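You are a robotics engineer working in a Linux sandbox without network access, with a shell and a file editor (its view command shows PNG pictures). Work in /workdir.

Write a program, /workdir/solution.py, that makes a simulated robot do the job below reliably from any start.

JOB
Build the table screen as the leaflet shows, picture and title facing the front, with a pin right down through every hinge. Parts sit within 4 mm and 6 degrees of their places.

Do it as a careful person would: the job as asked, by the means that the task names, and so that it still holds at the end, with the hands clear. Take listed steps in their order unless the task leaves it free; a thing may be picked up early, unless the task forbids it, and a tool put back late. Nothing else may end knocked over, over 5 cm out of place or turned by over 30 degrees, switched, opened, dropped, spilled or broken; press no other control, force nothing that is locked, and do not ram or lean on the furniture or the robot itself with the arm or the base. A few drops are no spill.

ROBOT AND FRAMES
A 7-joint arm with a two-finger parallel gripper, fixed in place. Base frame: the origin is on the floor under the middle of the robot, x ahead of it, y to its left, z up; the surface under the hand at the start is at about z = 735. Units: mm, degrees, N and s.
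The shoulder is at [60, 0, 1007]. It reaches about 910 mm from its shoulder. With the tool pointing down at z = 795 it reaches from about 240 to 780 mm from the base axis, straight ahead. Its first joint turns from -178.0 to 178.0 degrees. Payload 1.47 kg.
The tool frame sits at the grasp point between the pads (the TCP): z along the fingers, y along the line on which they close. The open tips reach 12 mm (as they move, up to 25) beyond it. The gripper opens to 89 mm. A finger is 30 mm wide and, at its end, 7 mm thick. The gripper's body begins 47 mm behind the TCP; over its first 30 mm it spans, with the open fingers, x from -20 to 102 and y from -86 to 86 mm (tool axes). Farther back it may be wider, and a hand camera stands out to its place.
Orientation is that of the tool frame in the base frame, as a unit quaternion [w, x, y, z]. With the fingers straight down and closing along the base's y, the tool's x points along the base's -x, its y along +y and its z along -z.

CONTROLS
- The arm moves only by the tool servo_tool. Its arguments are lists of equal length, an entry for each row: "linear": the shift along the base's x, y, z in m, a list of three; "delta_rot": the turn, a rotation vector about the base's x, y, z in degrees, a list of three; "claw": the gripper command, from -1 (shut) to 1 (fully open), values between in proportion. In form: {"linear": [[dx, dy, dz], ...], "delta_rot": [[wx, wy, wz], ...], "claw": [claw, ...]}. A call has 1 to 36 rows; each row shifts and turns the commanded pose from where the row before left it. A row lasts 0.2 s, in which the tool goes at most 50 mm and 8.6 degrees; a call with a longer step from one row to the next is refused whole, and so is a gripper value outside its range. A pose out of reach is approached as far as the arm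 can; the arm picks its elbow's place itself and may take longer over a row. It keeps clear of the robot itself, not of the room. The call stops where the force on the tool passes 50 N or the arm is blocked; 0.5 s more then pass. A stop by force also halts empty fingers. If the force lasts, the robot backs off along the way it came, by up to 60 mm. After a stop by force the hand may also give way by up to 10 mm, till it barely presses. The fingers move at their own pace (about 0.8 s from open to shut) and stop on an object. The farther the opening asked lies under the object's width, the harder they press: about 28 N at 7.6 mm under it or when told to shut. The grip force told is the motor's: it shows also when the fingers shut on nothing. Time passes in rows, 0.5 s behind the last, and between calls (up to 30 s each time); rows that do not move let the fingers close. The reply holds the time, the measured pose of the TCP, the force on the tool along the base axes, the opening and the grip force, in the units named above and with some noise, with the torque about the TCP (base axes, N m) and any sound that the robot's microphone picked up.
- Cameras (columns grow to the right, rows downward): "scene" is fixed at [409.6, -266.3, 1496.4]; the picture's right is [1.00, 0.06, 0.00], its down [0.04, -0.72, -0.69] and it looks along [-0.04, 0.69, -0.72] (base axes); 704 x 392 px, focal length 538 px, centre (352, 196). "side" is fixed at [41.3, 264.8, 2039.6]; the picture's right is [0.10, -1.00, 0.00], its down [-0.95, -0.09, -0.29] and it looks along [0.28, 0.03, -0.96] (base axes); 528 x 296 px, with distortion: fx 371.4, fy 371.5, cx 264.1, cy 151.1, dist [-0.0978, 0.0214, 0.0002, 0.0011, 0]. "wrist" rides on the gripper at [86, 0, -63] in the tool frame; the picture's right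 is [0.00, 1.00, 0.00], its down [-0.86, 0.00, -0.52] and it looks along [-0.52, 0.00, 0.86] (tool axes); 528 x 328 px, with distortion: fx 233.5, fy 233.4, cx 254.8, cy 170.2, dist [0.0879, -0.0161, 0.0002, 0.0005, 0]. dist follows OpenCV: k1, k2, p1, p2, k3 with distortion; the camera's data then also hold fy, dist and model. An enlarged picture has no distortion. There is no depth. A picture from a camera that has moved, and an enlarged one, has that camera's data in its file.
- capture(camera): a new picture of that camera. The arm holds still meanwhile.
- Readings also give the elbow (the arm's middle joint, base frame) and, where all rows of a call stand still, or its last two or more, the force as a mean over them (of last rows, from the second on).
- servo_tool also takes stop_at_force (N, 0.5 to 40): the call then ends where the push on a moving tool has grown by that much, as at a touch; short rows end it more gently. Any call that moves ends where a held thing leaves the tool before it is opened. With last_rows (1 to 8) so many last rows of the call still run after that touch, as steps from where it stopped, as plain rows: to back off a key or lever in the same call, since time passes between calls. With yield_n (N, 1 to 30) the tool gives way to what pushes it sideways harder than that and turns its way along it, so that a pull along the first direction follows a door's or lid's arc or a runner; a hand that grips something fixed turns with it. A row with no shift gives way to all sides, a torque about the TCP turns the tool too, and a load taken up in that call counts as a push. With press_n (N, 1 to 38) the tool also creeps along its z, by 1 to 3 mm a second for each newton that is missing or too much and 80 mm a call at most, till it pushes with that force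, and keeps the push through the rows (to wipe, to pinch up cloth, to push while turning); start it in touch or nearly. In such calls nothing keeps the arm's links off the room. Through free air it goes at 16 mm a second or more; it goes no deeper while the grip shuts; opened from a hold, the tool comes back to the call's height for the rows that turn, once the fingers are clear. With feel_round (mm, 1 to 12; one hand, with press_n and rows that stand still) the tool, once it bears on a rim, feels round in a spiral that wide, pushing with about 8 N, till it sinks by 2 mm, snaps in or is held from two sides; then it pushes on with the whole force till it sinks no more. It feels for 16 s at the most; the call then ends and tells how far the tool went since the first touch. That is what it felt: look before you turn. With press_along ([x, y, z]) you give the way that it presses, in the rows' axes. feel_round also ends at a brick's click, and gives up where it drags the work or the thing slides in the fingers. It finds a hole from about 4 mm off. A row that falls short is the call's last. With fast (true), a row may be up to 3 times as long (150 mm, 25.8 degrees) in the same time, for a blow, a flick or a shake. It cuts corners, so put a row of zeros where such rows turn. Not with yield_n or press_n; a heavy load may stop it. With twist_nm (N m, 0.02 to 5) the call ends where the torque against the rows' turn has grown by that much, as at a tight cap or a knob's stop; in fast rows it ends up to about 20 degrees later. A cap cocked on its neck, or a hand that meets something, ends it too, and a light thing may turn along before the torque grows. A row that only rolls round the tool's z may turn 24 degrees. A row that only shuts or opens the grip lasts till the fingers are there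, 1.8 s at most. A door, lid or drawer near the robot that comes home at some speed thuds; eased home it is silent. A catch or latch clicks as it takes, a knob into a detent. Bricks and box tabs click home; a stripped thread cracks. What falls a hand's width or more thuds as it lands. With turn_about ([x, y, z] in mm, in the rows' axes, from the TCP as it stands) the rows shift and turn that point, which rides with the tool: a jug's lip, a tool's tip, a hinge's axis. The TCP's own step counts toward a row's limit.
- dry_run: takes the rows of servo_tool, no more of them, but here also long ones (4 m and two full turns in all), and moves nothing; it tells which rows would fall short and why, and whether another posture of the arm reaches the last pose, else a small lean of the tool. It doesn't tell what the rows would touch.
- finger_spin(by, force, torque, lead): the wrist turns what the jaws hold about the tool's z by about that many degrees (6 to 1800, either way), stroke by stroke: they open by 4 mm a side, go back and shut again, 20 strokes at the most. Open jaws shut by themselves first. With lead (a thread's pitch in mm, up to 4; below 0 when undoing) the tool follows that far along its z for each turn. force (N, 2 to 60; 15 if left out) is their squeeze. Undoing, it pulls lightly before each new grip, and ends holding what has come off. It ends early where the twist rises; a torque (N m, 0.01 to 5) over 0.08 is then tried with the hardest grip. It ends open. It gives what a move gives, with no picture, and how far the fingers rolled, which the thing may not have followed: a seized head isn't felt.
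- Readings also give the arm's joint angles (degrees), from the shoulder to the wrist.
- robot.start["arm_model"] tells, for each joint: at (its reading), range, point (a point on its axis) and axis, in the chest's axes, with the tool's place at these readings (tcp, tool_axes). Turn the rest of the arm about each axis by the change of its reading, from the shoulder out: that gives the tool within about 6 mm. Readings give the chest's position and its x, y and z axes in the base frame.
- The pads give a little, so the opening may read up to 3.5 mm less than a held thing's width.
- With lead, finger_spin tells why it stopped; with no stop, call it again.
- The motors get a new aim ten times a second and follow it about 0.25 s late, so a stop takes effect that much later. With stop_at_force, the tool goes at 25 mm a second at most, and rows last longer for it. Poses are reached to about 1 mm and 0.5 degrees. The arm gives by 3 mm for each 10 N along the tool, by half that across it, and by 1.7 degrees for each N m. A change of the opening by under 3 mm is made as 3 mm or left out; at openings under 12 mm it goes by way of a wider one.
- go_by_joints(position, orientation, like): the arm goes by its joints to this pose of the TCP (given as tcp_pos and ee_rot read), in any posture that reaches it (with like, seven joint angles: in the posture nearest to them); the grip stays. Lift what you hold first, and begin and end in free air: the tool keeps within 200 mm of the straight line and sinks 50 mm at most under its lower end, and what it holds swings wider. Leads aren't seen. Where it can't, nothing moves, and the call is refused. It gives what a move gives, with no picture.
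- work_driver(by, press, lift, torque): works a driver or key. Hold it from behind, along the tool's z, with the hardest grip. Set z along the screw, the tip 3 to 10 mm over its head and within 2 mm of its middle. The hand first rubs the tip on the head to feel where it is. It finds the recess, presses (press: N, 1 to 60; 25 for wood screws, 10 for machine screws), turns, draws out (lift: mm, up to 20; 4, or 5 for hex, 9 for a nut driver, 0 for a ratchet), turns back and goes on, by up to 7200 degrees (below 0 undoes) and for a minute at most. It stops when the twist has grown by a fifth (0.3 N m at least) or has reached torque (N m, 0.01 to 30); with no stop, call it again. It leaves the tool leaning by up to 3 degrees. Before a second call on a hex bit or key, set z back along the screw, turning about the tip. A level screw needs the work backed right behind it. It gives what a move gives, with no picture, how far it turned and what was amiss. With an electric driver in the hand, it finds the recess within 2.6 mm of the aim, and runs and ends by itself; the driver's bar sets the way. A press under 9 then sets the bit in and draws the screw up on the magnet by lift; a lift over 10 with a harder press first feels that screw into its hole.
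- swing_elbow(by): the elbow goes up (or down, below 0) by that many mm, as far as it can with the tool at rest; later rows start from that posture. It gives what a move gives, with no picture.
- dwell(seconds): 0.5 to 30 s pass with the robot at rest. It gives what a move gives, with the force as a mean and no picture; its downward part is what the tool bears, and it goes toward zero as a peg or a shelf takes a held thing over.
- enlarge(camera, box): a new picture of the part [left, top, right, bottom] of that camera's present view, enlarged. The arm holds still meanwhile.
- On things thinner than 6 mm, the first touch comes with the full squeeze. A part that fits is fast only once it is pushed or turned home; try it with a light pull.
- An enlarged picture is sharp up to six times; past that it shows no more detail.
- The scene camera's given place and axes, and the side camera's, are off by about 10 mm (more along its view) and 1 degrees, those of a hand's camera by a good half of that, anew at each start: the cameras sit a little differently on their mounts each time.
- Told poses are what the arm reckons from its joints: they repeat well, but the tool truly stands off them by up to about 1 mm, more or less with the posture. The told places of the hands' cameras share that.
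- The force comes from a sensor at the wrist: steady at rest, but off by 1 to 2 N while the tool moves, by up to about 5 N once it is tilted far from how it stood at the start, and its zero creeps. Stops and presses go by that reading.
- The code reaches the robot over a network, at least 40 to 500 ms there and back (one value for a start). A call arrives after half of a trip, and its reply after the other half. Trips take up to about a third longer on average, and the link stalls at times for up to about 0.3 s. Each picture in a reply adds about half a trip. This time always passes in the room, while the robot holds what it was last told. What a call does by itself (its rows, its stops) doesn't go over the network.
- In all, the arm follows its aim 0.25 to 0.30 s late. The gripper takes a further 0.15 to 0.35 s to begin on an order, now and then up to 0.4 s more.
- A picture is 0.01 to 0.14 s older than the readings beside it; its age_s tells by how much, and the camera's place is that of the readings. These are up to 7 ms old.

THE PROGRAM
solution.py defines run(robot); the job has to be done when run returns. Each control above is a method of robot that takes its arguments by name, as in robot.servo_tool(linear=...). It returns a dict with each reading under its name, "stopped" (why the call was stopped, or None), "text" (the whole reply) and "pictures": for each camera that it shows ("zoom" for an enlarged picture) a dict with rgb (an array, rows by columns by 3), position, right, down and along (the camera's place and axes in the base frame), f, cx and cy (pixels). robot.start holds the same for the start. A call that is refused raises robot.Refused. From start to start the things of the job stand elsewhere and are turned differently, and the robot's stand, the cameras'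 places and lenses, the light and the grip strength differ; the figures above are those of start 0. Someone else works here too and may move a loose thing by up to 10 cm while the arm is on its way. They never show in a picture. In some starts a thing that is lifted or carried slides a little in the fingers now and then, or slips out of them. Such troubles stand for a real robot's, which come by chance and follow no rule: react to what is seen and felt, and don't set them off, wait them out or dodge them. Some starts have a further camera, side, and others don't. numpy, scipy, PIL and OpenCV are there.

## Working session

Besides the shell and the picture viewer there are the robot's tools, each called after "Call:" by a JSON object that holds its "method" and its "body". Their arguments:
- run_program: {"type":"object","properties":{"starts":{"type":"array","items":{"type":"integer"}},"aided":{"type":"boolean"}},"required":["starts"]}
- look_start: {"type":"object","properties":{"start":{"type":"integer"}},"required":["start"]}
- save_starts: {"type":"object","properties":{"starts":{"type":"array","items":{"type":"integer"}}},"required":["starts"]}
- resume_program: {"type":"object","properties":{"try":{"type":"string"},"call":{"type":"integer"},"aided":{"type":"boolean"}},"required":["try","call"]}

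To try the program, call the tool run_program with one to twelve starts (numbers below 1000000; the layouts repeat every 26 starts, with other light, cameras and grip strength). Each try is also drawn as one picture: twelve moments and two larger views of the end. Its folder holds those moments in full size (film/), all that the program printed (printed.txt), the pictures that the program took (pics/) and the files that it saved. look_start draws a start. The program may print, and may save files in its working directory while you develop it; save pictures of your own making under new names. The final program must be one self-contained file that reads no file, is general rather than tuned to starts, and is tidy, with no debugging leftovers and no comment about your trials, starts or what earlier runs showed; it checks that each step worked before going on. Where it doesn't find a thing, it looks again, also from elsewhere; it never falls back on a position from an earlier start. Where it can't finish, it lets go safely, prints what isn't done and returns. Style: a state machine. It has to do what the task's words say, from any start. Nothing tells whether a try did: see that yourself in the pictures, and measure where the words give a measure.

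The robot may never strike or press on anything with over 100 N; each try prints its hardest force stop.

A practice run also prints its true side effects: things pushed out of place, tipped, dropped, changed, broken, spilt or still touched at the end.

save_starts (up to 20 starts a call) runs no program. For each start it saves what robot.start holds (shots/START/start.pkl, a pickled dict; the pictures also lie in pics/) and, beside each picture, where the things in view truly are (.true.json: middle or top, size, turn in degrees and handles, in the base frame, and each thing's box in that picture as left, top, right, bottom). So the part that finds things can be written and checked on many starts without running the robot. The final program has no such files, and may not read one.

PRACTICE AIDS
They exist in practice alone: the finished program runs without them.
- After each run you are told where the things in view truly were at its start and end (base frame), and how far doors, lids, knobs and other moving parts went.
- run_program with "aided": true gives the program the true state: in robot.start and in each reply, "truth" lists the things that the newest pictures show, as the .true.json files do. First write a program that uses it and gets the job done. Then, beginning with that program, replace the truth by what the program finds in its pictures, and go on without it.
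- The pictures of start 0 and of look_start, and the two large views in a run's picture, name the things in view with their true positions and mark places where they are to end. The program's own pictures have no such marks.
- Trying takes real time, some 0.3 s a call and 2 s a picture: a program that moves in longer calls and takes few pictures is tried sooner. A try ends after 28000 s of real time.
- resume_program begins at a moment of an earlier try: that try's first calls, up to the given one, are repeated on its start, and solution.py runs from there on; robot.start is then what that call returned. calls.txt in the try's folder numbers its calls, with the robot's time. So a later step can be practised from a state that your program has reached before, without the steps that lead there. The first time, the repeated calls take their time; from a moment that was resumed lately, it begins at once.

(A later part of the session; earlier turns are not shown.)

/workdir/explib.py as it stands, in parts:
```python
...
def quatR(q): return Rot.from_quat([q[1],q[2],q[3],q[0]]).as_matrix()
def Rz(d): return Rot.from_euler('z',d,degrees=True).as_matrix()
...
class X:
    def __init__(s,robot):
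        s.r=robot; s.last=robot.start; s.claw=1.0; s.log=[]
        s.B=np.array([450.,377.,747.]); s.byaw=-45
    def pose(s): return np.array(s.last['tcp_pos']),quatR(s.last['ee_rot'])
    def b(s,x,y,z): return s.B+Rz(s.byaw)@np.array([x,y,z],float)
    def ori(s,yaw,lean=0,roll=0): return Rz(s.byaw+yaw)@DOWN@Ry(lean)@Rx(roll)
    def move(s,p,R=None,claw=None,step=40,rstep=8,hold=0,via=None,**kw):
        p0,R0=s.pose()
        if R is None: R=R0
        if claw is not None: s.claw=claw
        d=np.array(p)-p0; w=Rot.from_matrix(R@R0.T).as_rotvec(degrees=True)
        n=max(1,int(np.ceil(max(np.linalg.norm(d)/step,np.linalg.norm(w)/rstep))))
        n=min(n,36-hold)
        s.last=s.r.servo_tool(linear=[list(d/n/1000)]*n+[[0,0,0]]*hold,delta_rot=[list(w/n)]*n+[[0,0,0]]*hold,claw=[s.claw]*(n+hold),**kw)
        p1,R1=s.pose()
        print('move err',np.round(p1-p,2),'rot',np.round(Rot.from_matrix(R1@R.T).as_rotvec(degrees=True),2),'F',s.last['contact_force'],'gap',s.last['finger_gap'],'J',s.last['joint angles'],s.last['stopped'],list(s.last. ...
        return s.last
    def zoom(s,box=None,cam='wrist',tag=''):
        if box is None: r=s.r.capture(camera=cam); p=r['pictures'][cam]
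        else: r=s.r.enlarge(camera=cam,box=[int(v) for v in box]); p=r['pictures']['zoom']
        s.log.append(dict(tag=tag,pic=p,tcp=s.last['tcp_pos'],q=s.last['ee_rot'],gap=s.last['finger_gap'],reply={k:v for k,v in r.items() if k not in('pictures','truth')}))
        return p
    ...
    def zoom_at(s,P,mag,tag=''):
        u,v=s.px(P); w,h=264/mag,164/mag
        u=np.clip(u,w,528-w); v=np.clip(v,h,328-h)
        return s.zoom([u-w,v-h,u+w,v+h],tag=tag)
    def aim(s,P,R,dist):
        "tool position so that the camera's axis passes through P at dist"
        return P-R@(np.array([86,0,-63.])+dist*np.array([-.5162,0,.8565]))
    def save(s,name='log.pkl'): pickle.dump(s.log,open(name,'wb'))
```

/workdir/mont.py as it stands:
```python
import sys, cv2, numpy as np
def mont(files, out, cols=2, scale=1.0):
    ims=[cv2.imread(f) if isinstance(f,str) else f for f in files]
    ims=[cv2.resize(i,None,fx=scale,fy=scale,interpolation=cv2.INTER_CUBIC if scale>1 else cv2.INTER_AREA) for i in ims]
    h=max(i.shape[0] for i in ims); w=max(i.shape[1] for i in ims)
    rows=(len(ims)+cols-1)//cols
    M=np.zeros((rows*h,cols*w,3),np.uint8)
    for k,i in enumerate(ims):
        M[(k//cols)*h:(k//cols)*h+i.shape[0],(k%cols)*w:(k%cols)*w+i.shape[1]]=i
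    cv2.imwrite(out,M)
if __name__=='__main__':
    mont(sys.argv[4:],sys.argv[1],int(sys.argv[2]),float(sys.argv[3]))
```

View /workdir/tmp/a.png

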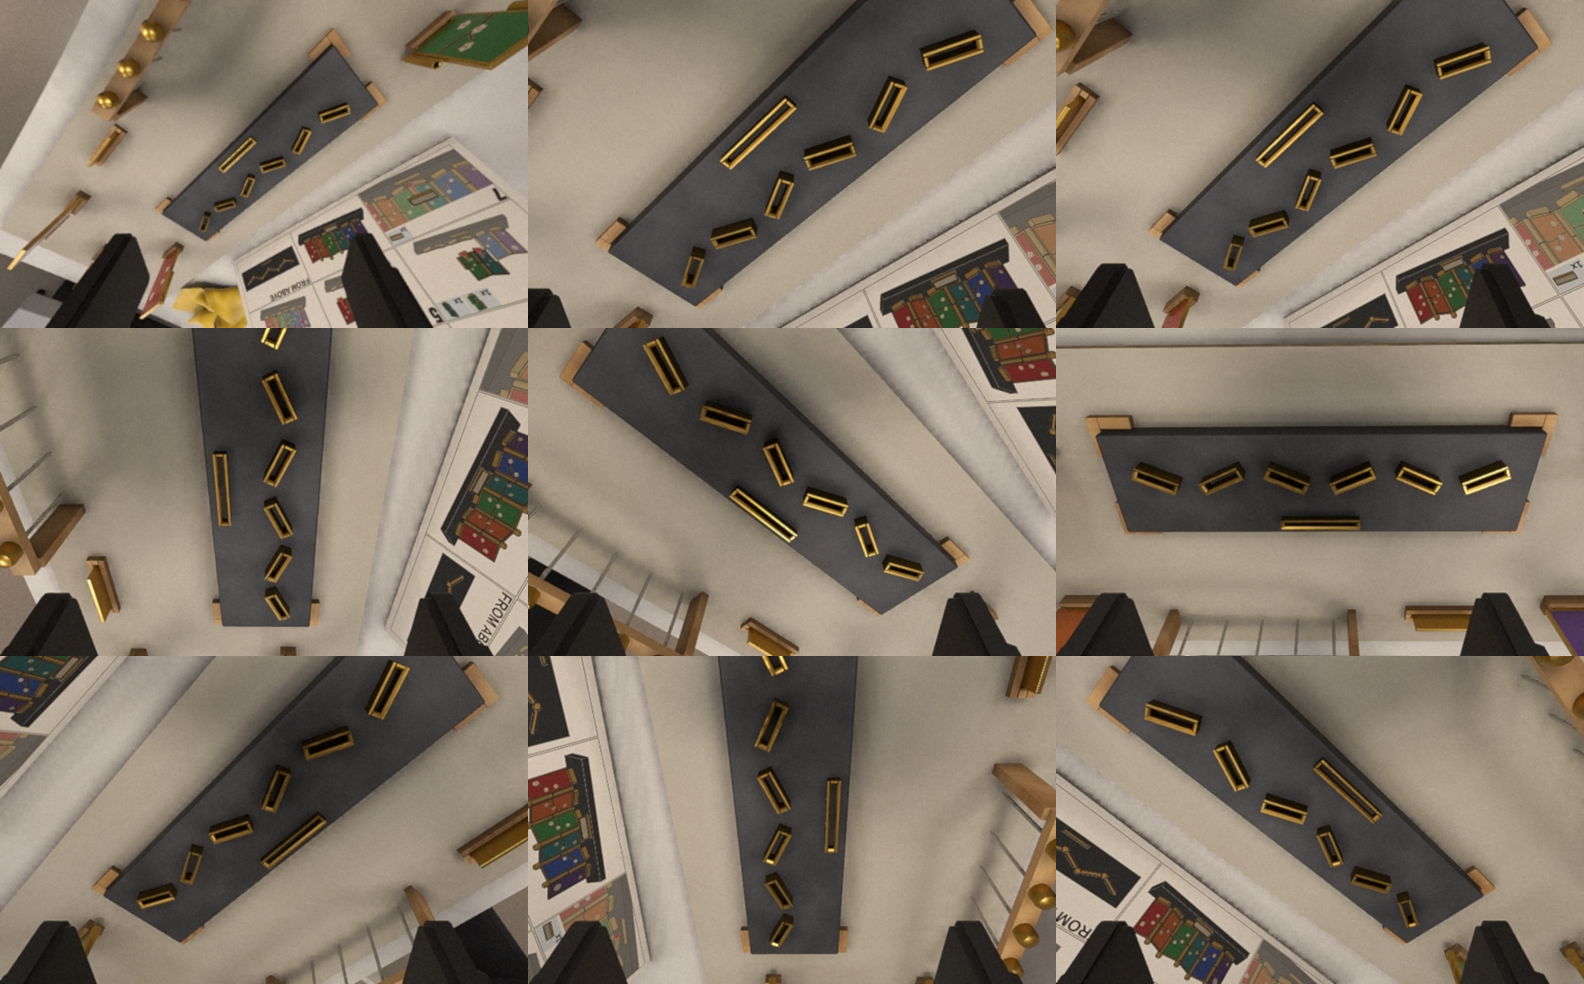

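```bash
cd /workdir && python3 - <<'EOF'
s=open('explib.py').read()
s=s.replace("s.B=np.array","s.cp,s.cR=s.pose(); s.B=np.array")
s=s.replace("        p0,R0=s.pose()\n","        p0,R0=s.cp,s.cR\n")
s=s.replace("        p1,R1=s.pose()\n","        p1,R1=s.pose()\n        s.cp,s.cR=(np.array(p,float),R) if not s.last['stopped'] else (p1,R1)\n")
s=s.replace("s.last['stopped'],list(s.last.get('pictures',{})))","s.last['stopped'])")
open('explib.py','w').write(s)
EOF
cat > e2.py <<'EOF'
def run(robot):
    x=X(robot)
    def view(P,yaw,dist,mag,tag,lean=0):
        R=x.ori(yaw,lean)
        p=x.aim(P,R,dist)
        if x.cp[2]<940 or p[2]<940:
            x.move([x.cp[0],x.cp[1],max(x.cp[2],950)]); x.move([p[0],p[1],max(p[2],950)],R)
        x.move(p,R,hold=3)
        x.zoom_at(P,mag,tag)
    # sockets
    for yaw in (-180,-270,-360):
        view(x.b(-23,55,30),yaw,200,4,'socket')
    # teal leaf
    P=x.b(335,-10,56)
    view(P,-360,260,2.2,'teal')
    view(P,-270,260,2.2,'teal')
    x.zoom_at(x.b(335-27,-10,112),6,'tealtop'); x.zoom_at(x.b(335+27,-10,56),6,'teallow'); x.zoom_at(x.b(335,-10,10),5,'tealfoot')
    view(P,-180,260,2.2,'teal')
    x.zoom_at(x.b(335-27,-10,112),6,'tealtop')
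    view(P,-120,260,2.2,'teal')
    x.zoom_at(x.b(335-27,-10,112),6,'tealtop'); x.zoom_at(x.b(335+27,-10,56),6,'teallow'); x.zoom_at(x.b(335,-10,10),5,'tealfoot')
    P=x.b(125,-110,12)
    view(P,-120,240,4,'title')
    view(P,-180,240,4,'title')
    view(P,-270,240,4,'title')
    P=x.b(12,-118,60)
    view(P,-270,220,2.2,'pins')
    x.zoom_at(x.b(12,-118,88),6,'pinhead'); x.zoom_at(x.b(12,-118,10),6,'pintip')
    x.move(x.b(0,0,250),x.ori(-180),hold=2)
    for c in (1,0,-0.5,-0.8,-1):
        x.move(x.cp,claw=c,hold=4)
        x.zoom(tag='grip')
        p=robot.start['pictures']['scene']; q=np.array([p['right'],p['down'],p['along']])@(x.cp+[0,0,50]-p['position']); u=p['cx']+p['f']*q[0]/q[2]; v=p['cy']+p['f']*q[1]/q[2]
        x.zoom([u-90,max(0,v-70),u+90,max(0,v-70)+140],cam='scene',tag='gripscene')
    x.save()
EOF
cat explib.py e2.py > solution.py
```

```text
(no output)
```

Call:
{"method": "run_program", "body": {"starts": [0], "aided": true}}

```text
start 0: the program ran to its end; ended at 68 s after 63 calls; force stops 0; side effects: none; picture: runs/005_start0/film.png
truly, at the start (base frame, mm): purple screen leaf middle [563.0, 130.0, 803.0], turned -45.0 degrees; blue screen leaf middle [210.0, 603.0, 803.0], turned -45.0 degrees; teal screen leaf middle [680.0, 133.0, 803.0], turned -45.0 degrees; green screen leaf middle [334.0, 607.0, 803.0], turned -45.0 degrees; orange screen leaf middle [206.0, 486.0, 803.0], turned -45.0 degrees; red screen leaf middle [677.0, 263.0, 803.0], turned -45.0 degrees; hinge pin middle [268.0, 392.0, 797.0], turned -45.0 degrees; hinge pin middle [295.0, 366.0, 797.0], turned -45.0 degrees; hinge pin middle [322.0, 339.0, 797.0], turned -45.0 degrees; hinge pin middle [349.0, 312.0, 797.0], turned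 -45.0 degrees; hinge pin middle [375.0, 285.0, 797.0], turned -45.0 degrees; title plate middle [461.0, 211.0, 759.0], turned -45.0 degrees; screen board middle [450.0, 377.0, 782.0], turned -45.0 degrees; slate plinth middle [489.0, 416.0, 762.0], turned -45.0 degrees; screen leaflet middle [665.0, 590.0, 868.0], turned -50.0 degrees
truly, at the end (base frame, mm): purple screen leaf middle [563.0, 130.0, 803.0], turned -45.0 degrees; blue screen leaf middle [210.0, 603.0, 803.0], turned -45.0 degrees; teal screen leaf middle [680.0, 133.0, 803.0], turned -45.0 degrees; green screen leaf middle [334.0, 607.0, 803.0], turned -45.0 degrees; orange screen leaf middle [206.0, 486.0, 803.0], turned -45.0 degrees; red screen leaf middle [677.0, 263.0, 803.0], turned -45.0 degrees; hinge pin middle [268.0, 392.0, 797.0], turned -45.0 degrees; hinge pin middle [295.0, 366.0, 797.0], turned -45.0 degrees; hinge pin middle [322.0, 339.0, 797.0], turned -45.0 degrees; hinge pin middle [349.0, 312.0, 797.0], turned -45.0 degrees; hinge pin middle [375.0, 285.0, 797.0], turned -45.0 degrees; title plate middle [461.0, 211.0, 759.0], turned -45.0 degrees; slate plinth middle [489.0, 416.0, 762.0], turned -45.0 degrees; screen board middle [450.0, 377.0, 782.0], turned -45.0 degrees; screen leaflet middle [665.0, 590.0, 868.0], turned -50.0 degrees
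.93  0.41] rot [-0.21 -0.14  0.06] F [0.0, 0.2, -0.3] gap 88.7 J [-10.5, 24.9, 28.3, 87.9, -12.4, 70.2, -175.3] None
move err [-0.94  0.83  0.41] rot [-0.2  -0.26  0.06] F [0.0, 0.0, -0.2] gap 88.7 J [-10.5, 24.8, 28.3, 87.9, -12.4, 70.2, -175.3] None
move err [-1.31  0.68  0.2 ] rot [-0.2  -0.26  0.06] F [0.0, -0.1, -0.5] gap 88.7 J [-7.5, -11.6, 35.0, 129.9, 7.4, 59.6, -171.9] None
move err [-1.21  1.08  0.34] rot [-0.21 -0.14  0.06] F [-0.1, -0.1, -0.1] gap 88.7 J [-7.3, -6.9, 35.9, 134.5, 5.0, 51.1, -169.8] None
move err [-1.01  0.98  1.1 ] rot [-0.2  -0.26  0.06] F [-0.2, -0.1, 0.0] gap 88.7 J [-6.5, -11.3, 34.0, 129.8, 7.1, 59.7, -171.7] None
move err [-1.02  1.18  1.  ] rot [-0.11  0.04 -0.03] F [0.2, 0.2, 0.0] gap 88.7 J [-9.1, -5.3, 40.8, 124.1, 3.9, 60.0, -105.4] None
move err [-1.82  0.88  0.74] rot [-0.15 -0.06  0.23] F [-0.1, -0.4, 0.1] gap 88.7 J [-8.6, -0.8, 41.2, 128.9, 0.5, 51.8, -102.9] None
move err [-1.52  0.68  0.6 ] rot [-0.15 -0.06  0.23] F [0.0, 0.1, -0.3] gap 88.7 J [-8.3, -5.4, 40.0, 124.3, 3.9, 60.0, -105.6] None
move err [-1.    0.88  0.9 ] rot [-0.09  0.21  0.03] F [-0.7, -0.6, 0.1] gap 88.7 J [-14.4, 6.5, 45.2, 114.1, -5.2, 61.6, -12.0] None
move err [-1.4   1.18  0.74] rot [-0.09  0.21  0.18] F [0.2, 0.1, -0.2] gap 88.7 J [-12.9, 10.7, 44.0, 118.5, -9.0, 54.3, -9.3] None
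move err [-1.5   0.58  0.9 ] rot [0.06 0.15 0.18] F [-0.3, -0.3, -0.3] gap 88.7 J [-13.8, 6.2, 44.5, 114.3, -4.9, 61.5, -12.3] None
move err [-1.64  0.53  0.5 ] rot [-0.04  0.11  0.03] F [-0.3, -0.1, -0.1] gap 88.7 J [-7.7, -3.5, 49.4, 122.3, 3.0, 60.1, -5.0] None
move err [-1.04  0.93  0.87] rot [-0.09  0.21  0.18] F [0.0, -0.1, -0.1] gap 88.7 J [-7.5, -1.6, 49.6, 123.9, 1.6, 57.3, -3.9] None
move err [-0.8  0.4  1. ] rot [ 0.    0.   -0.03] F [0.0, 0.0, -0.5] gap 88.7 J [-3.8, 21.2, 57.0, 95.1, -18.4, 73.8, -78.2] None
move err [-0.8  0.3  0.9] rot [ 0.    0.   -0.18] F [0.0, -0.1, -0.3] gap 88.7 J [-3.8, 21.2, 57.0, 95.2, -18.4, 73.8, -78.1] None
move err [-0.8  0.3  1. ] rot [ 0.    0.   -0.18] F [0.0, 0.0, -0.4] gap 44.5 J [-3.8, 21.2, 57.0, 95.2, -18.4, 73.8, -78.1] None
move err [-0.8  0.3  0.9] rot [ 0.    0.   -0.18] F [0.1, 0.1, -0.4] gap 22.4 J [-3.8, 21.2, 57.0, 95.2, -18.4, 73.8, -78.1] None
move err [-0.8  0.3  1. ] rot [ 0.    0.   -0.18] F [0.0, -0.1, -0.2] gap 8.7 J [-3.8, 21.2, 57.0, 95.2, -18.4, 73.8, -78.1] None
move err [-0.8  0.3  0.9] rot [ 0.    0.   -0.18] F [0.0, 0.2, -0.4] gap 0.0 J [-3.8, 21.2, 57.0, 95.2, -18.4, 73.8, -78.1] None
```

```bash
cd /workdir && cut -c1-75 runs/005_start0/printed.txt | head -16; cat > showlog.py <<'EOF'
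import sys,pickle,cv2
from mont import mont
L=pickle.load(open(sys.argv[1],'rb'))
idx=eval(sys.argv[2]); cols=int(sys.argv[3]); sc=float(sys.argv[4]); out=sys.argv[5] if len(sys.argv)>5 else 'tmp/a.png'
ims=[]
for i in idx:
    im=L[i]['pic']['rgb'][:,:,::-1].copy()
    cv2.putText(im,f"{i} {L[i]['tag']}",(4,14),0,0.5,(0,255,255),1); ims.append(im)
mont(ims,out,cols,sc); print(len(L))
EOF
python3 showlog.py runs/005_start0/log.pkl "range(0,12)" 3 1;  python3 showlog.py runs/005_start0/log.pkl "range(12,21)" 3 1 tmp/b.png
```

```text
move err [0. 0. 0.] rot [0. 0. 0.] F [-0.1, 0.0, 0.0] gap 88.7 J [46.5, -0.
move err [ 0.26 -0.14 -0.3 ] rot [-0.19 -0.17 -0.13] F [-0.2, -0.3, -0.4] g
move err [ 0.36 -0.14  0.  ] rot [-0.09 -0.21 -0.03] F [-0.2, 0.5, 0.2] gap
move err [-0.14 -0.14  0.5 ] rot [-0.09 -0.21 -0.03] F [-0.2, 0.1, 0.0] gap
move err [-0.22 -0.34  0.5 ] rot [-0.04  0.11 -0.08] F [-0.2, -0.2, 0.3] ga
move err [-0.82  0.16 -0.1 ] rot [-0.04  0.11  0.03] F [-0.1, 0.1, 0.1] gap
move err [-0.02 -0.64  0.5 ] rot [-0.04  0.11  0.03] F [-0.1, -0.1, -0.3] g
move err [-0.32  0.84  0.5 ] rot [ 0.11 -0.04 -0.18] F [0.0, -0.1, 0.0] gap
move err [-0.22  0.54 -0.3 ] rot [ 0.11 -0.04 -0.03] F [-0.4, 0.0, 0.1] gap
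move err [-0.82  0.44  0.  ] rot [ 0.11 -0.04 -0.03] F [-0.2, -0.1, 0.1] ga
move err [-0.6   1.34  0.81] rot [ 0.11 -0.04 -0.03] F [-0.2, 0.1, 0.1] gap
move err [-0.7   0.24  1.01] rot [ 0.11 -0.04 -0.03] F [-0.1, 0.0, 0.0] gap
move err [-0.2   0.96  0.81] rot [0.   0.   0.03] F [0.1, -0.2, 0.0] gap 88
move err [-0.42  0.96  0.81] rot [ 0.19  0.17 -0.03] F [0.1, 0.1, -0.4] gap
move err [-1.04  0.93  0.41] rot [-0.21 -0.14  0.06] F [0.0, 0.2, -0.3] gap
move err [-0.94  0.83  0.41] rot [-0.2  -0.26  0.06] F [0.0, 0.0, -0.2] gap
30
30
```

View /workdir/tmp/a.png

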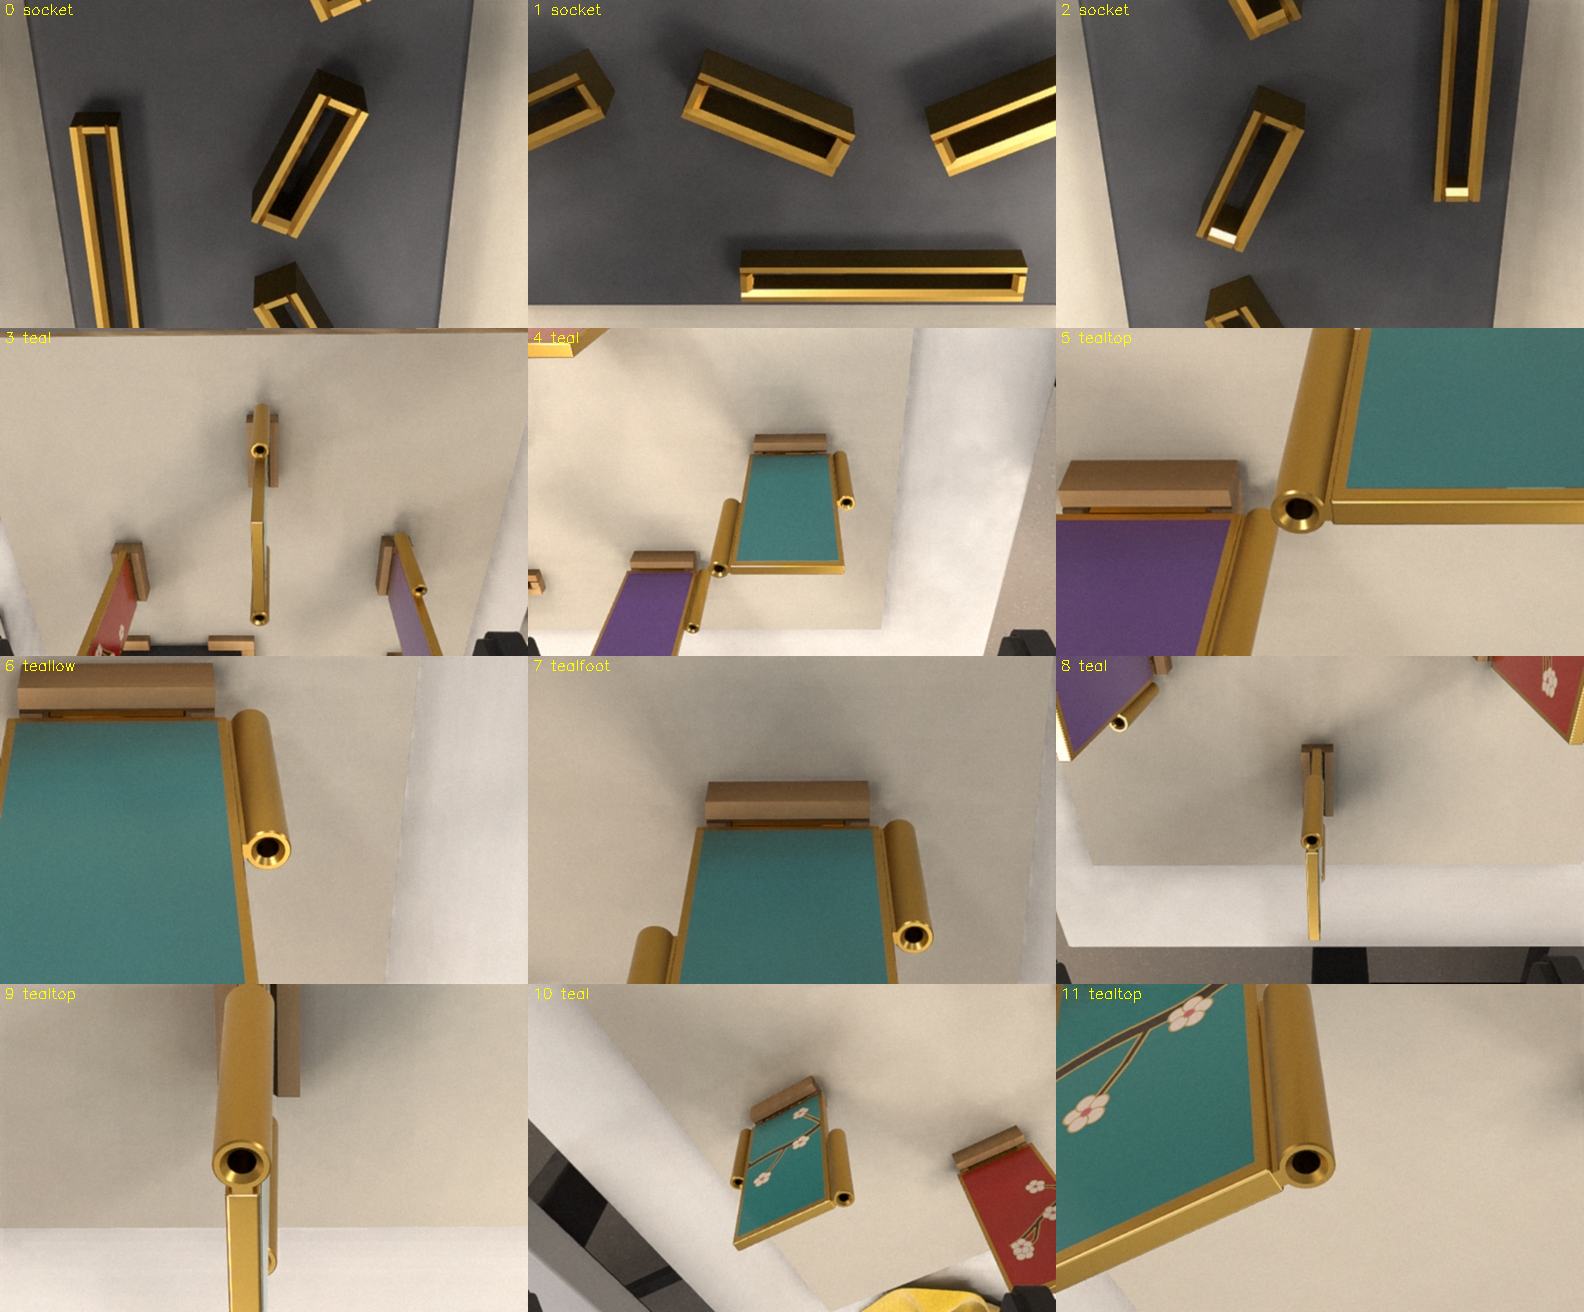

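View /workdir/tmp/b.png

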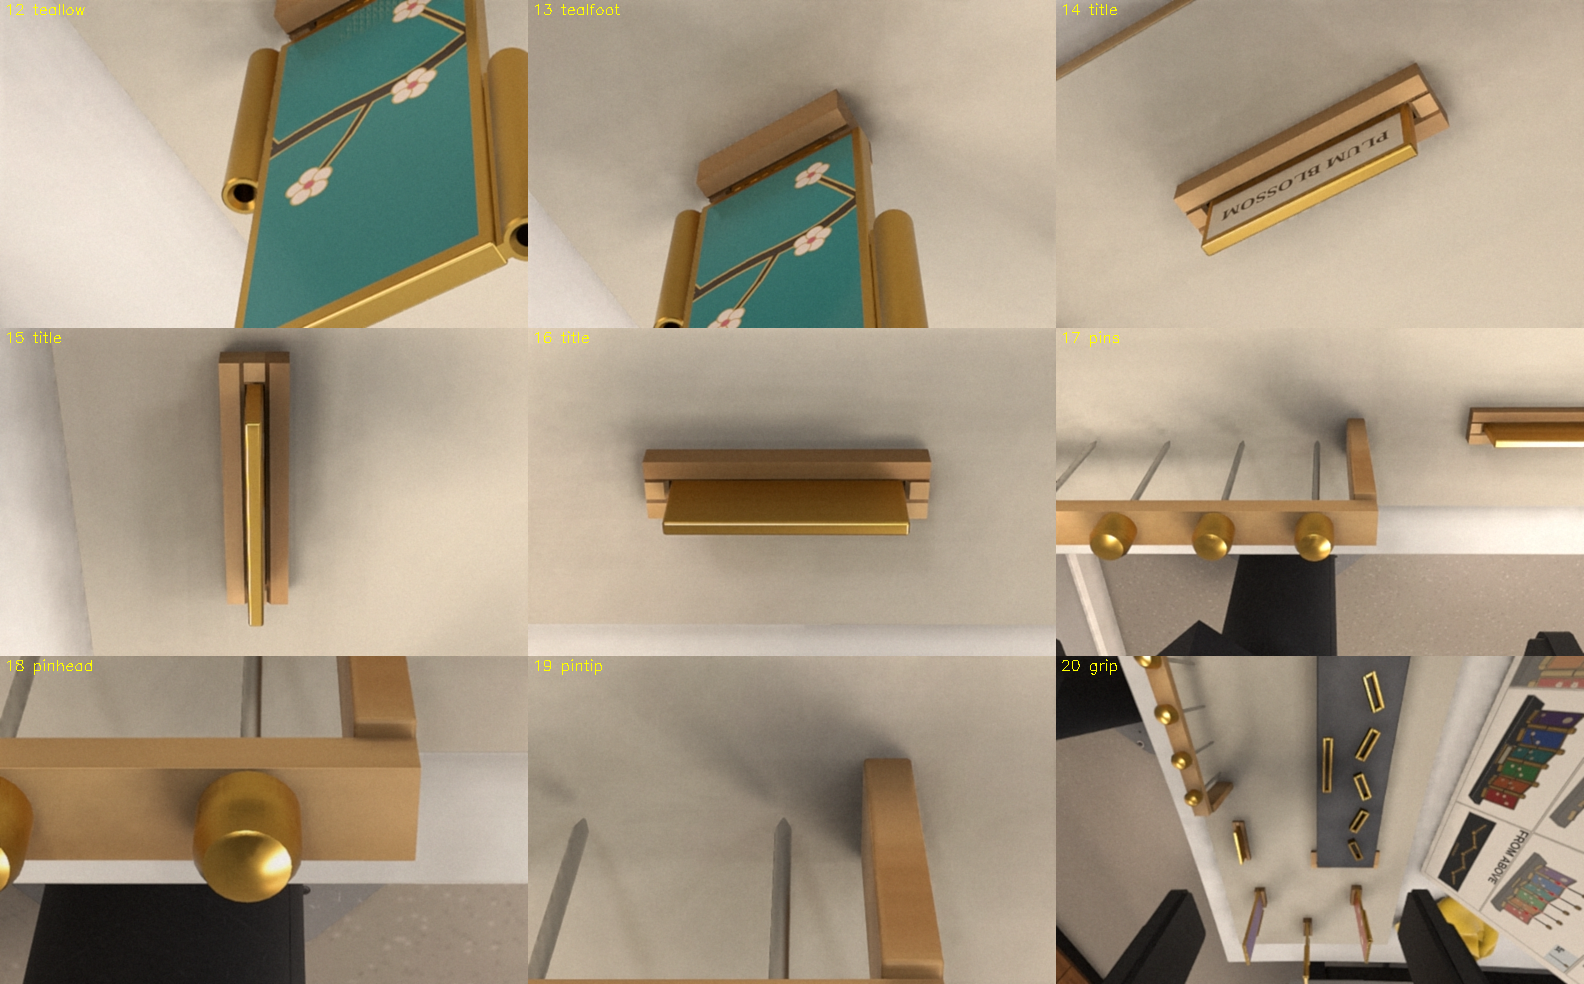

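```bash
cd /workdir && python3 showlog.py runs/005_start0/log.pkl "[22,26,28,21,25,29]" 3 0.85; python3 - <<'EOF'
import pickle,numpy as np
from explib import *
L=pickle.load(open('runs/005_start0/log.pkl','rb'))
for i in (0,1,2,3,4,20):
    l=L[i]; p=l['pic']; R=quatR(l['q']); 
    print(i,np.round(R.T@(p['position']-l['tcp']),2), np.round(R.T@p['along'],4), np.round(R.T@p['right'],4),p['f'],p['cx'],p['cy'],l['q'],p['position'],p['right'])
EOF
```

```text
30
0 [ 86.53   0.41 -63.02] [-5.168e-01 -8.000e-04  8.561e-01] [5.0e-04 1.0e+00 1.2e-03] 937.0 267.1 168.8 [0.002, 0.383, 0.924, 0.0] [399.7 505.8 948. ] [7.071e-01 7.071e-01 3.000e-04]
1 [ 86.72  -0.43 -62.86] [-0.5188  0.0012  0.8549] [ 1.9e-03  1.0e+00 -2.0e-04] 937.0 263.3 168.8 [0.0, 0.924, 0.383, -0.001] [545.1 506.2 947.9] [ 7.088e-01 -7.054e-01 -6.000e-04]
2 [ 85.94  -0.58 -62.96] [-0.517   0.0013  0.8559] [ 4.0e-04  1.0e+00 -1.4e-03] 937.0 263.3 168.8 [-0.001, 0.924, -0.383, 0.0] [545.7 360.  947.9] [-7.072e-01 -7.070e-01 -4.000e-04]
3 [ 85.94  -0.58 -62.66] [-0.5169  0.0014  0.856 ] [ 1.0e-04  1.0e+00 -1.5e-03] 518.9 265.8 167.8 [-0.001, 0.924, -0.383, 0.0] [ 774.3   38.7 1026.3] [-7.074e-01 -7.068e-01 -3.000e-04]
4 [ 86.48  -0.31 -62.7 ] [-5.182e-01  2.000e-04  8.553e-01] [-4.e-04  1.e+00 -3.e-04] 518.9 263.7 165.6 [0.0, 0.924, 0.383, 0.0] [ 774.6  229.5 1026.2] [ 7.072e-01 -7.070e-01  3.000e-04]
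20 [ 86.69   0.3  -62.5 ] [-0.5175 -0.0015  0.8557] [-3.0e-04  1.0e+00  1.6e-03] 233.5 254.8 170.2 [0.0, 0.384, 0.923, 0.0] [ 388.3  439.  1060.4] [ 0.7095  0.7047 -0.0016]
```

View /workdir/tmp/a.png

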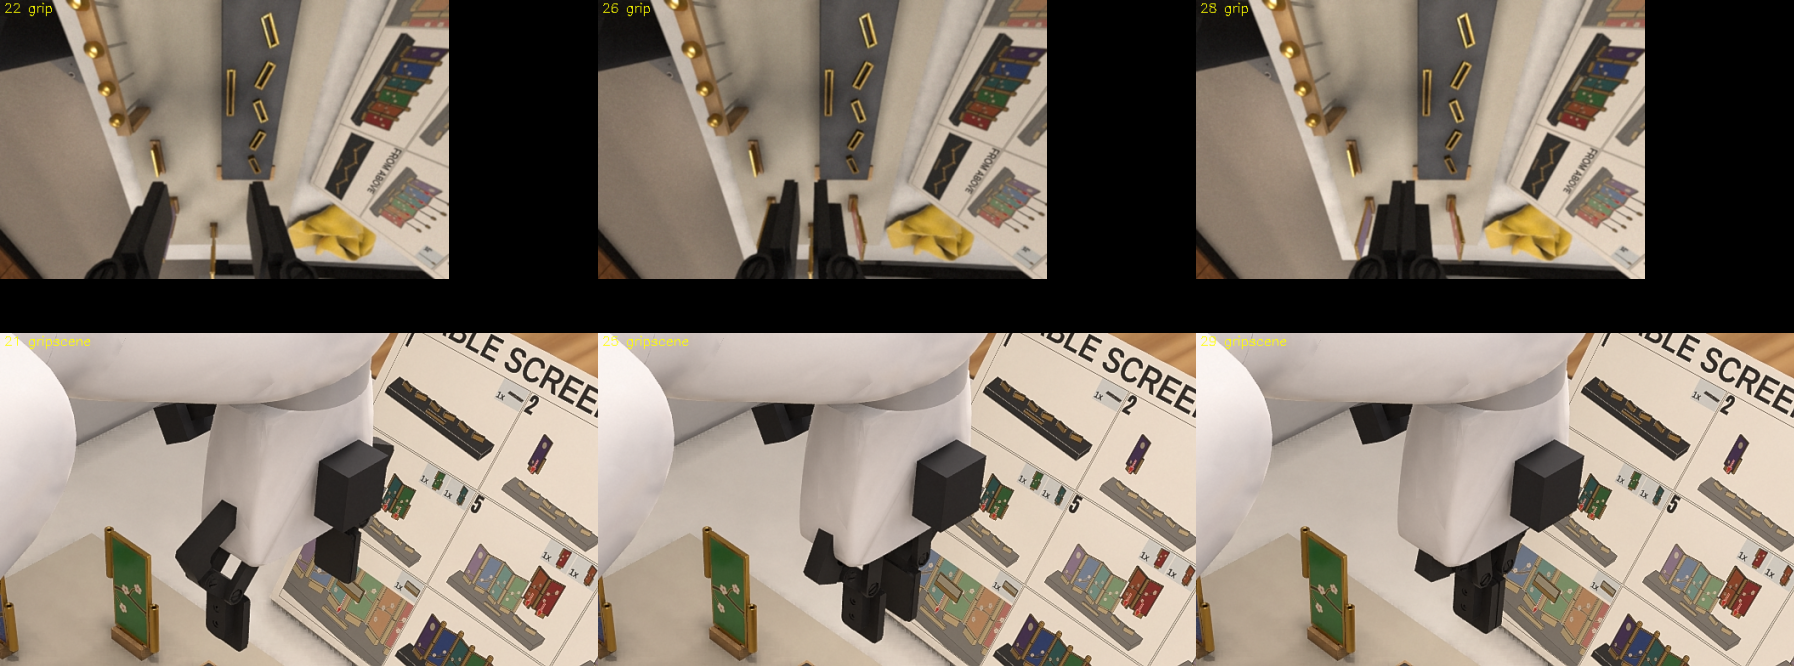

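```bash
cd /workdir && cat > vis.py <<'EOF'
import numpy as np, cv2
from scipy.spatial.transform import Rotation as Rot
from scipy.optimize import least_squares
from scipy.ndimage import map_coordinates, gaussian_filter
from explib import Rz,Ry,Rx,quatR
def cam(p,he=np.zeros(6)):
    A=np.array([p['right'],p['down'],p['along']],float).T
    u,_,vt=np.linalg.svd(A); A=u@vt
    return np.array(p['position'])+A@he[:3], A@Rot.from_rotvec(np.radians(he[3:])).as_matrix()
def proj(p,P,he=np.zeros(6)):
    c,A=cam(p,he); q=(np.asarray(P)-c)@A
    xy=q[...,:2]/q[...,2:]
    if p.get('dist') is not None:
        r2=(xy**2).sum(-1,keepdims=True); xy=xy*(1+p['dist'][0]*r2+p['dist'][1]*r2*r2)
    return xy*p['f']+[p['cx'],p['cy']]
def rectify(p,O,U,V,ur,vr,res,he=np.zeros(6),off=0):
    uu,vv=np.meshgrid(np.arange(ur[0],ur[1],res),np.arange(vr[1],vr[0],-res))
    P=O+uu[...,None]*U+vv[...,None]*V
    uv=(proj(p,P,he)+off).astype(np.float32)
    return cv2.remap(p['rgb'],uv[...,0],uv[...,1],cv2.INTER_CUBIC)
def grid(im,ur,vr,res,step):
    im=im[:,:,::-1].copy()
    for u in np.arange(np.ceil(ur[0]/step)*step,ur[1],step):
        x=int(round((u-ur[0])/res)); cv2.line(im,(x,0),(x,8),(0,255,255),1); cv2.putText(im,'%g'%u,(x-8,20),0,0.35,(0,255,255),1)
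        for v in np.arange(np.ceil(vr[0]/step)*step,vr[1],step):
            y=int(round((vr[1]-v)/res)); cv2.circle(im,(x,y),1,(0,255,0),-1)
    for v in np.arange(np.ceil(vr[0]/step)*step,vr[1],step):
        y=int(round((vr[1]-v)/res)); cv2.putText(im,'%g'%v,(2,y+4),0,0.35,(0,255,255),1)
    return im
EOF
python3 - <<'EOF'
import pickle
from vis import *
from mont import mont
L=pickle.load(open('runs/004_start0/log.pkl','rb'))
B=Rz(-45); O=np.array([450,377,777.])+B@[0,55,0]
ur,vr=(-190,190),(-60,60)
mont([grid(rectify(L[i]['pic'],O,B[:,0],B[:,1],ur,vr,0.3),ur,vr,0.3,20) for i in (5,2)],'tmp/a.png',1)
EOF
```

```text
(no output)
```

View /workdir/tmp/a.png

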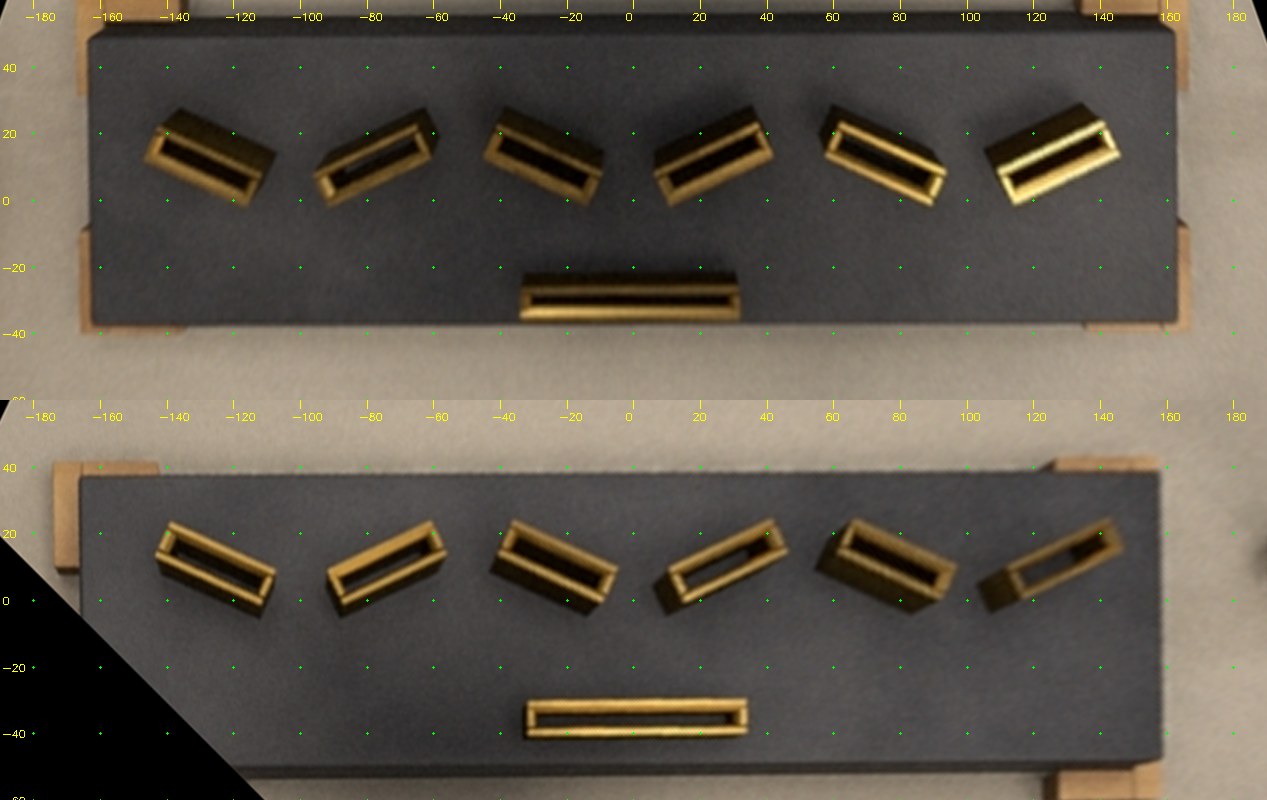

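```bash
cd /workdir && cat > fit1.py <<'EOF'
import pickle
from vis import *
from mont import mont
L=[l['pic'] for l in pickle.load(open('runs/004_start0/log.pkl','rb'))[1:]]+[l['pic'] for l in pickle.load(open('runs/005_start0/log.pkl','rb'))[:3]]
names=['a','b','sp','sy','ang','ta','tb','ty','tz','pz','px','py']
d0=np.array([17.5,6,50.75,12,25,33.5,5,-33,-6,-14,170,46.])
def rect(c,ang,a,b,na,nb,pol,inset=0.85):
    R=Rz(ang); P=[];N=[]
    for s in (1,-1):
        for t in np.linspace(-inset,inset,na): P.append([t*a,s*b,0]); N.append([0,s,0])
        for t in np.linspace(-inset,inset,nb)*.7: P.append([s*a,t*b,0]); N.append([s,0,0])
    return np.array(P)@R.T+c, np.array(N,float)@R.T*pol
def model(d):
    a,b,sp,sy,ang,ta,tb,ty,tz,pz,px,py=d
    parts=[rect([(i-2.5)*sp,sy,0],ang*(1 if i%2 else -1),a,b,8,3,1) for i in range(6)]
    parts.append(rect([0,ty,tz],0,ta,tb,14,3,1))
    parts.append(rect([0,0,pz],0,px,py,24,8,-1,0.75))
    return np.vstack([p[0] for p in parts]),np.vstack([p[1] for p in parts]),np.concatenate([[i]*len(p[0]) for i,p in enumerate(parts)])
def world(P,pose): return P@Rz(pose[3]).T+pose[:3]
def measure(p,he,W,Nw,rng_mm,kind):
    g=gaussian_filter(p['rgb'][...,0].astype(float)*0.6+p['rgb'][...,1]*0.4,0.7)
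    T=np.cross([0,0,1],Nw)
    uv=proj(p,W,he); t=proj(p,W+T,he)-uv; n=np.c_[t[:,1],-t[:,0]]; n/=np.linalg.norm(n,axis=1)[:,None]
    dn=((proj(p,W+Nw,he)-uv)*n).sum(1); n*=np.sign(dn)[:,None]; sc=np.abs(dn)
    s=np.linspace(-1,1,41)[None]*(rng_mm*sc+1)[:,None]
    q=uv[:,None]+s[...,None]*n[:,None]
    v=map_coordinates(g,[q[...,1],q[...,0]],order=3,mode='nearest')
    gr=-np.gradient(v,axis=1)/np.gradient(s,axis=1)
    k=gr.argmax(1); i=np.arange(len(k)); ok=(k>0)&(k<40)&(gr[i,k]>5); k=np.clip(k,1,39)
    a,b,c=gr[i,k-1],gr[i,k],gr[i,k+1]; off=s[i,k]+(s[:,1]-s[:,0])*0.5*(a-c)/np.minimum(a-2*b+c,-1e-6)
    ok&=(uv[:,0]>8)&(uv[:,0]<520)&(uv[:,1]>8)&(uv[:,1]<320)
    cc,_=cam(p,he); ok&=(kind<7)|(((cc-W)*Nw).sum(1)>0)
    return uv+off[:,None]*n,n,ok,sc
def unpack(x): return x[:6],x[6:10],x[10:22],x[22:].reshape(-1,6)
x=np.r_[np.zeros(6),488.9,415.9,777,-45,d0,np.zeros(6*len(L))]
for it,rng in enumerate((4,3,2,1.5,1,1,0.7)):
    he,pose,d,pv=unpack(x); P,N,kind=model(d)
    M=[measure(p,he+pv[i],world(P,pose),N@Rz(pose[3]).T,rng,kind) for i,p in enumerate(L)]
    def res(x):
        he,pose,d,pv=unpack(x); W=world(model(d)[0],pose)
        r=[(((proj(p,W,he+pv[i])-M[i][0])*M[i][1]).sum(1))[M[i][2]] for i,p in enumerate(L)]
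        return np.concatenate(r+[(d-d0)*(10 if it<3 else 0.01),(pv*[1,1,1,8,8,8]).ravel()*(10 if it<2 else 1),[(pose[2]-777)*10]])
    r=least_squares(res,x,loss='soft_l1',f_scale=0.5); x=r.x
    print(it,np.median(np.abs(r.fun)),np.round(x[:10],2))
he,pose,d,pv=unpack(x)
print(dict(zip(names,np.round(d,2)))); print(np.round(pv,2))
pickle.dump((he,pose),open('tmp/he0.pkl','wb'))
ims=[]
for i in (2,4,8,9):
    im=cv2.resize(L[i]['rgb'][:,:,::-1],None,fx=1.4,fy=1.4)
    for u in proj(L[i],world(model(d)[0],pose),he+pv[i]): cv2.circle(im,tuple(int(v) for v in (u+0.5)*1.4),1,(0,255,0),-1)
    ims.append(im)
mont(ims,'tmp/a.png',2)
EOF
python3 fit1.py
```

```text
0 0.1764173906708041 [ 6.5900e+00 -3.5300e+00  2.6100e+00 -4.4000e-01 -8.6000e-01  2.2000e-01
  4.8941e+02  4.1576e+02  7.7700e+02 -4.4940e+01]
1 0.16796541561997907 [ 6.5700e+00 -3.4600e+00  2.3900e+00 -4.2000e-01 -8.6000e-01  2.4000e-01
  4.8936e+02  4.1573e+02  7.7700e+02 -4.4960e+01]
2 0.15762653654752343 [ 5.8200e+00 -2.9400e+00  2.3800e+00 -3.1000e-01 -7.1000e-01  8.0000e-02
  4.8935e+02  4.1594e+02  7.7700e+02 -4.4760e+01]
3 0.15969638756298515 [ 5.9500e+00 -3.3500e+00  2.8200e+00 -4.0000e-01 -7.4000e-01  1.0000e-01
  4.8929e+02  4.1590e+02  7.7700e+02 -4.4790e+01]
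4 0.15592720101660185 [ 6.1000e+00 -3.3300e+00  2.8300e+00 -4.0000e-01 -7.7000e-01  1.6000e-01
  4.8929e+02  4.1590e+02  7.7700e+02 -4.4840e+01]
5 0.15490693968518288 [ 6.1000e+00 -3.3100e+00  2.8800e+00 -3.9000e-01 -7.7000e-01  1.6000e-01
  4.8929e+02  4.1590e+02  7.7700e+02 -4.4840e+01]
6 0.1550938288781074 [ 6.1200e+00 -3.2800e+00  2.9100e+00 -3.9000e-01 -7.8000e-01  1.6000e-01
  4.8929e+02  4.1589e+02  7.7700e+02 -4.4850e+01]
{'a': np.float64(17.1), 'b': np.float64(5.64), 'sp': np.float64(50.68), 'sy': np.float64(12.04), 'ang': np.float64(25.04), 'ta': np.float64(33.1), 'tb': np.float64(5.09), 'ty': np.float64(-32.95), 'tz': np.float64(-4.99), 'pz': np.float64(-12.98), 'px': np.float64(169.62), 'py': np.float64(45.75)}
[[-0.   -0.04 -0.09 -0.01  0.02 -0.  ]
 [ 0.06  0.04 -0.11 -0.    0.03 -0.01]
 [ 0.14  0.35  0.27 -0.02 -0.01  0.05]
 [ 0.14  0.14 -0.    0.05 -0.03  0.02]
 [-0.13 -0.1  -0.07 -0.01 -0.03 -0.08]
 [-0.32  0.12  0.43 -0.03  0.02 -0.04]
 [-0.2  -0.1  -0.32 -0.03 -0.03  0.03]
 [ 0.41 -0.16  0.01  0.    0.    0.05]
 [-0.17 -0.1  -0.03  0.02  0.01 -0.03]
 [ 0.07 -0.16  0.12  0.01 -0.01 -0.03]
 [ 0.03  0.07 -0.13  0.01  0.03  0.03]]
```

```bash
cd /workdir && python3 - <<'EOF'
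import pickle
from vis import *
from mont import mont
he,pose=pickle.load(open('tmp/he0.pkl','rb'))
L=pickle.load(open('runs/005_start0/log.pkl','rb'))
B=Rz(-45); O0=np.array([450.3,377,747.]); Z=np.array([0,0,1.])
ur,vr=(-40,40),(-10,125)
ims=[grid(rectify(L[i]['pic'],O0+B@[335,-10+dy,0],B[:,0],Z,ur,vr,0.17,he),ur,vr,0.17,10) for i,dy in ((4,2.5),(10,-2.5),(6,0))]
mont(ims,'tmp/a.png',3)
ur,vr=(-40,40),(-10,10)
ims=[grid(rectify(L[i]['pic'],O0+B@[335,-10,z],B[:,0],B[:,1],ur,vr,0.1,he),ur,vr,0.1,5) for i,z in ((5,112),(9,112),(11,112),(3,112),(6,61),(12,61))]
ims+=[grid(rectify(L[i]['pic'],O0+B@[125,-110,z],B[:,0],B[:,1],ur,vr,0.1,he),ur,vr,0.1,5) for i,z in ((14,25),(15,25),(16,25),(16,8))]
mont(ims,'tmp/b.png',2)
EOF
```

```text
(no output)
```

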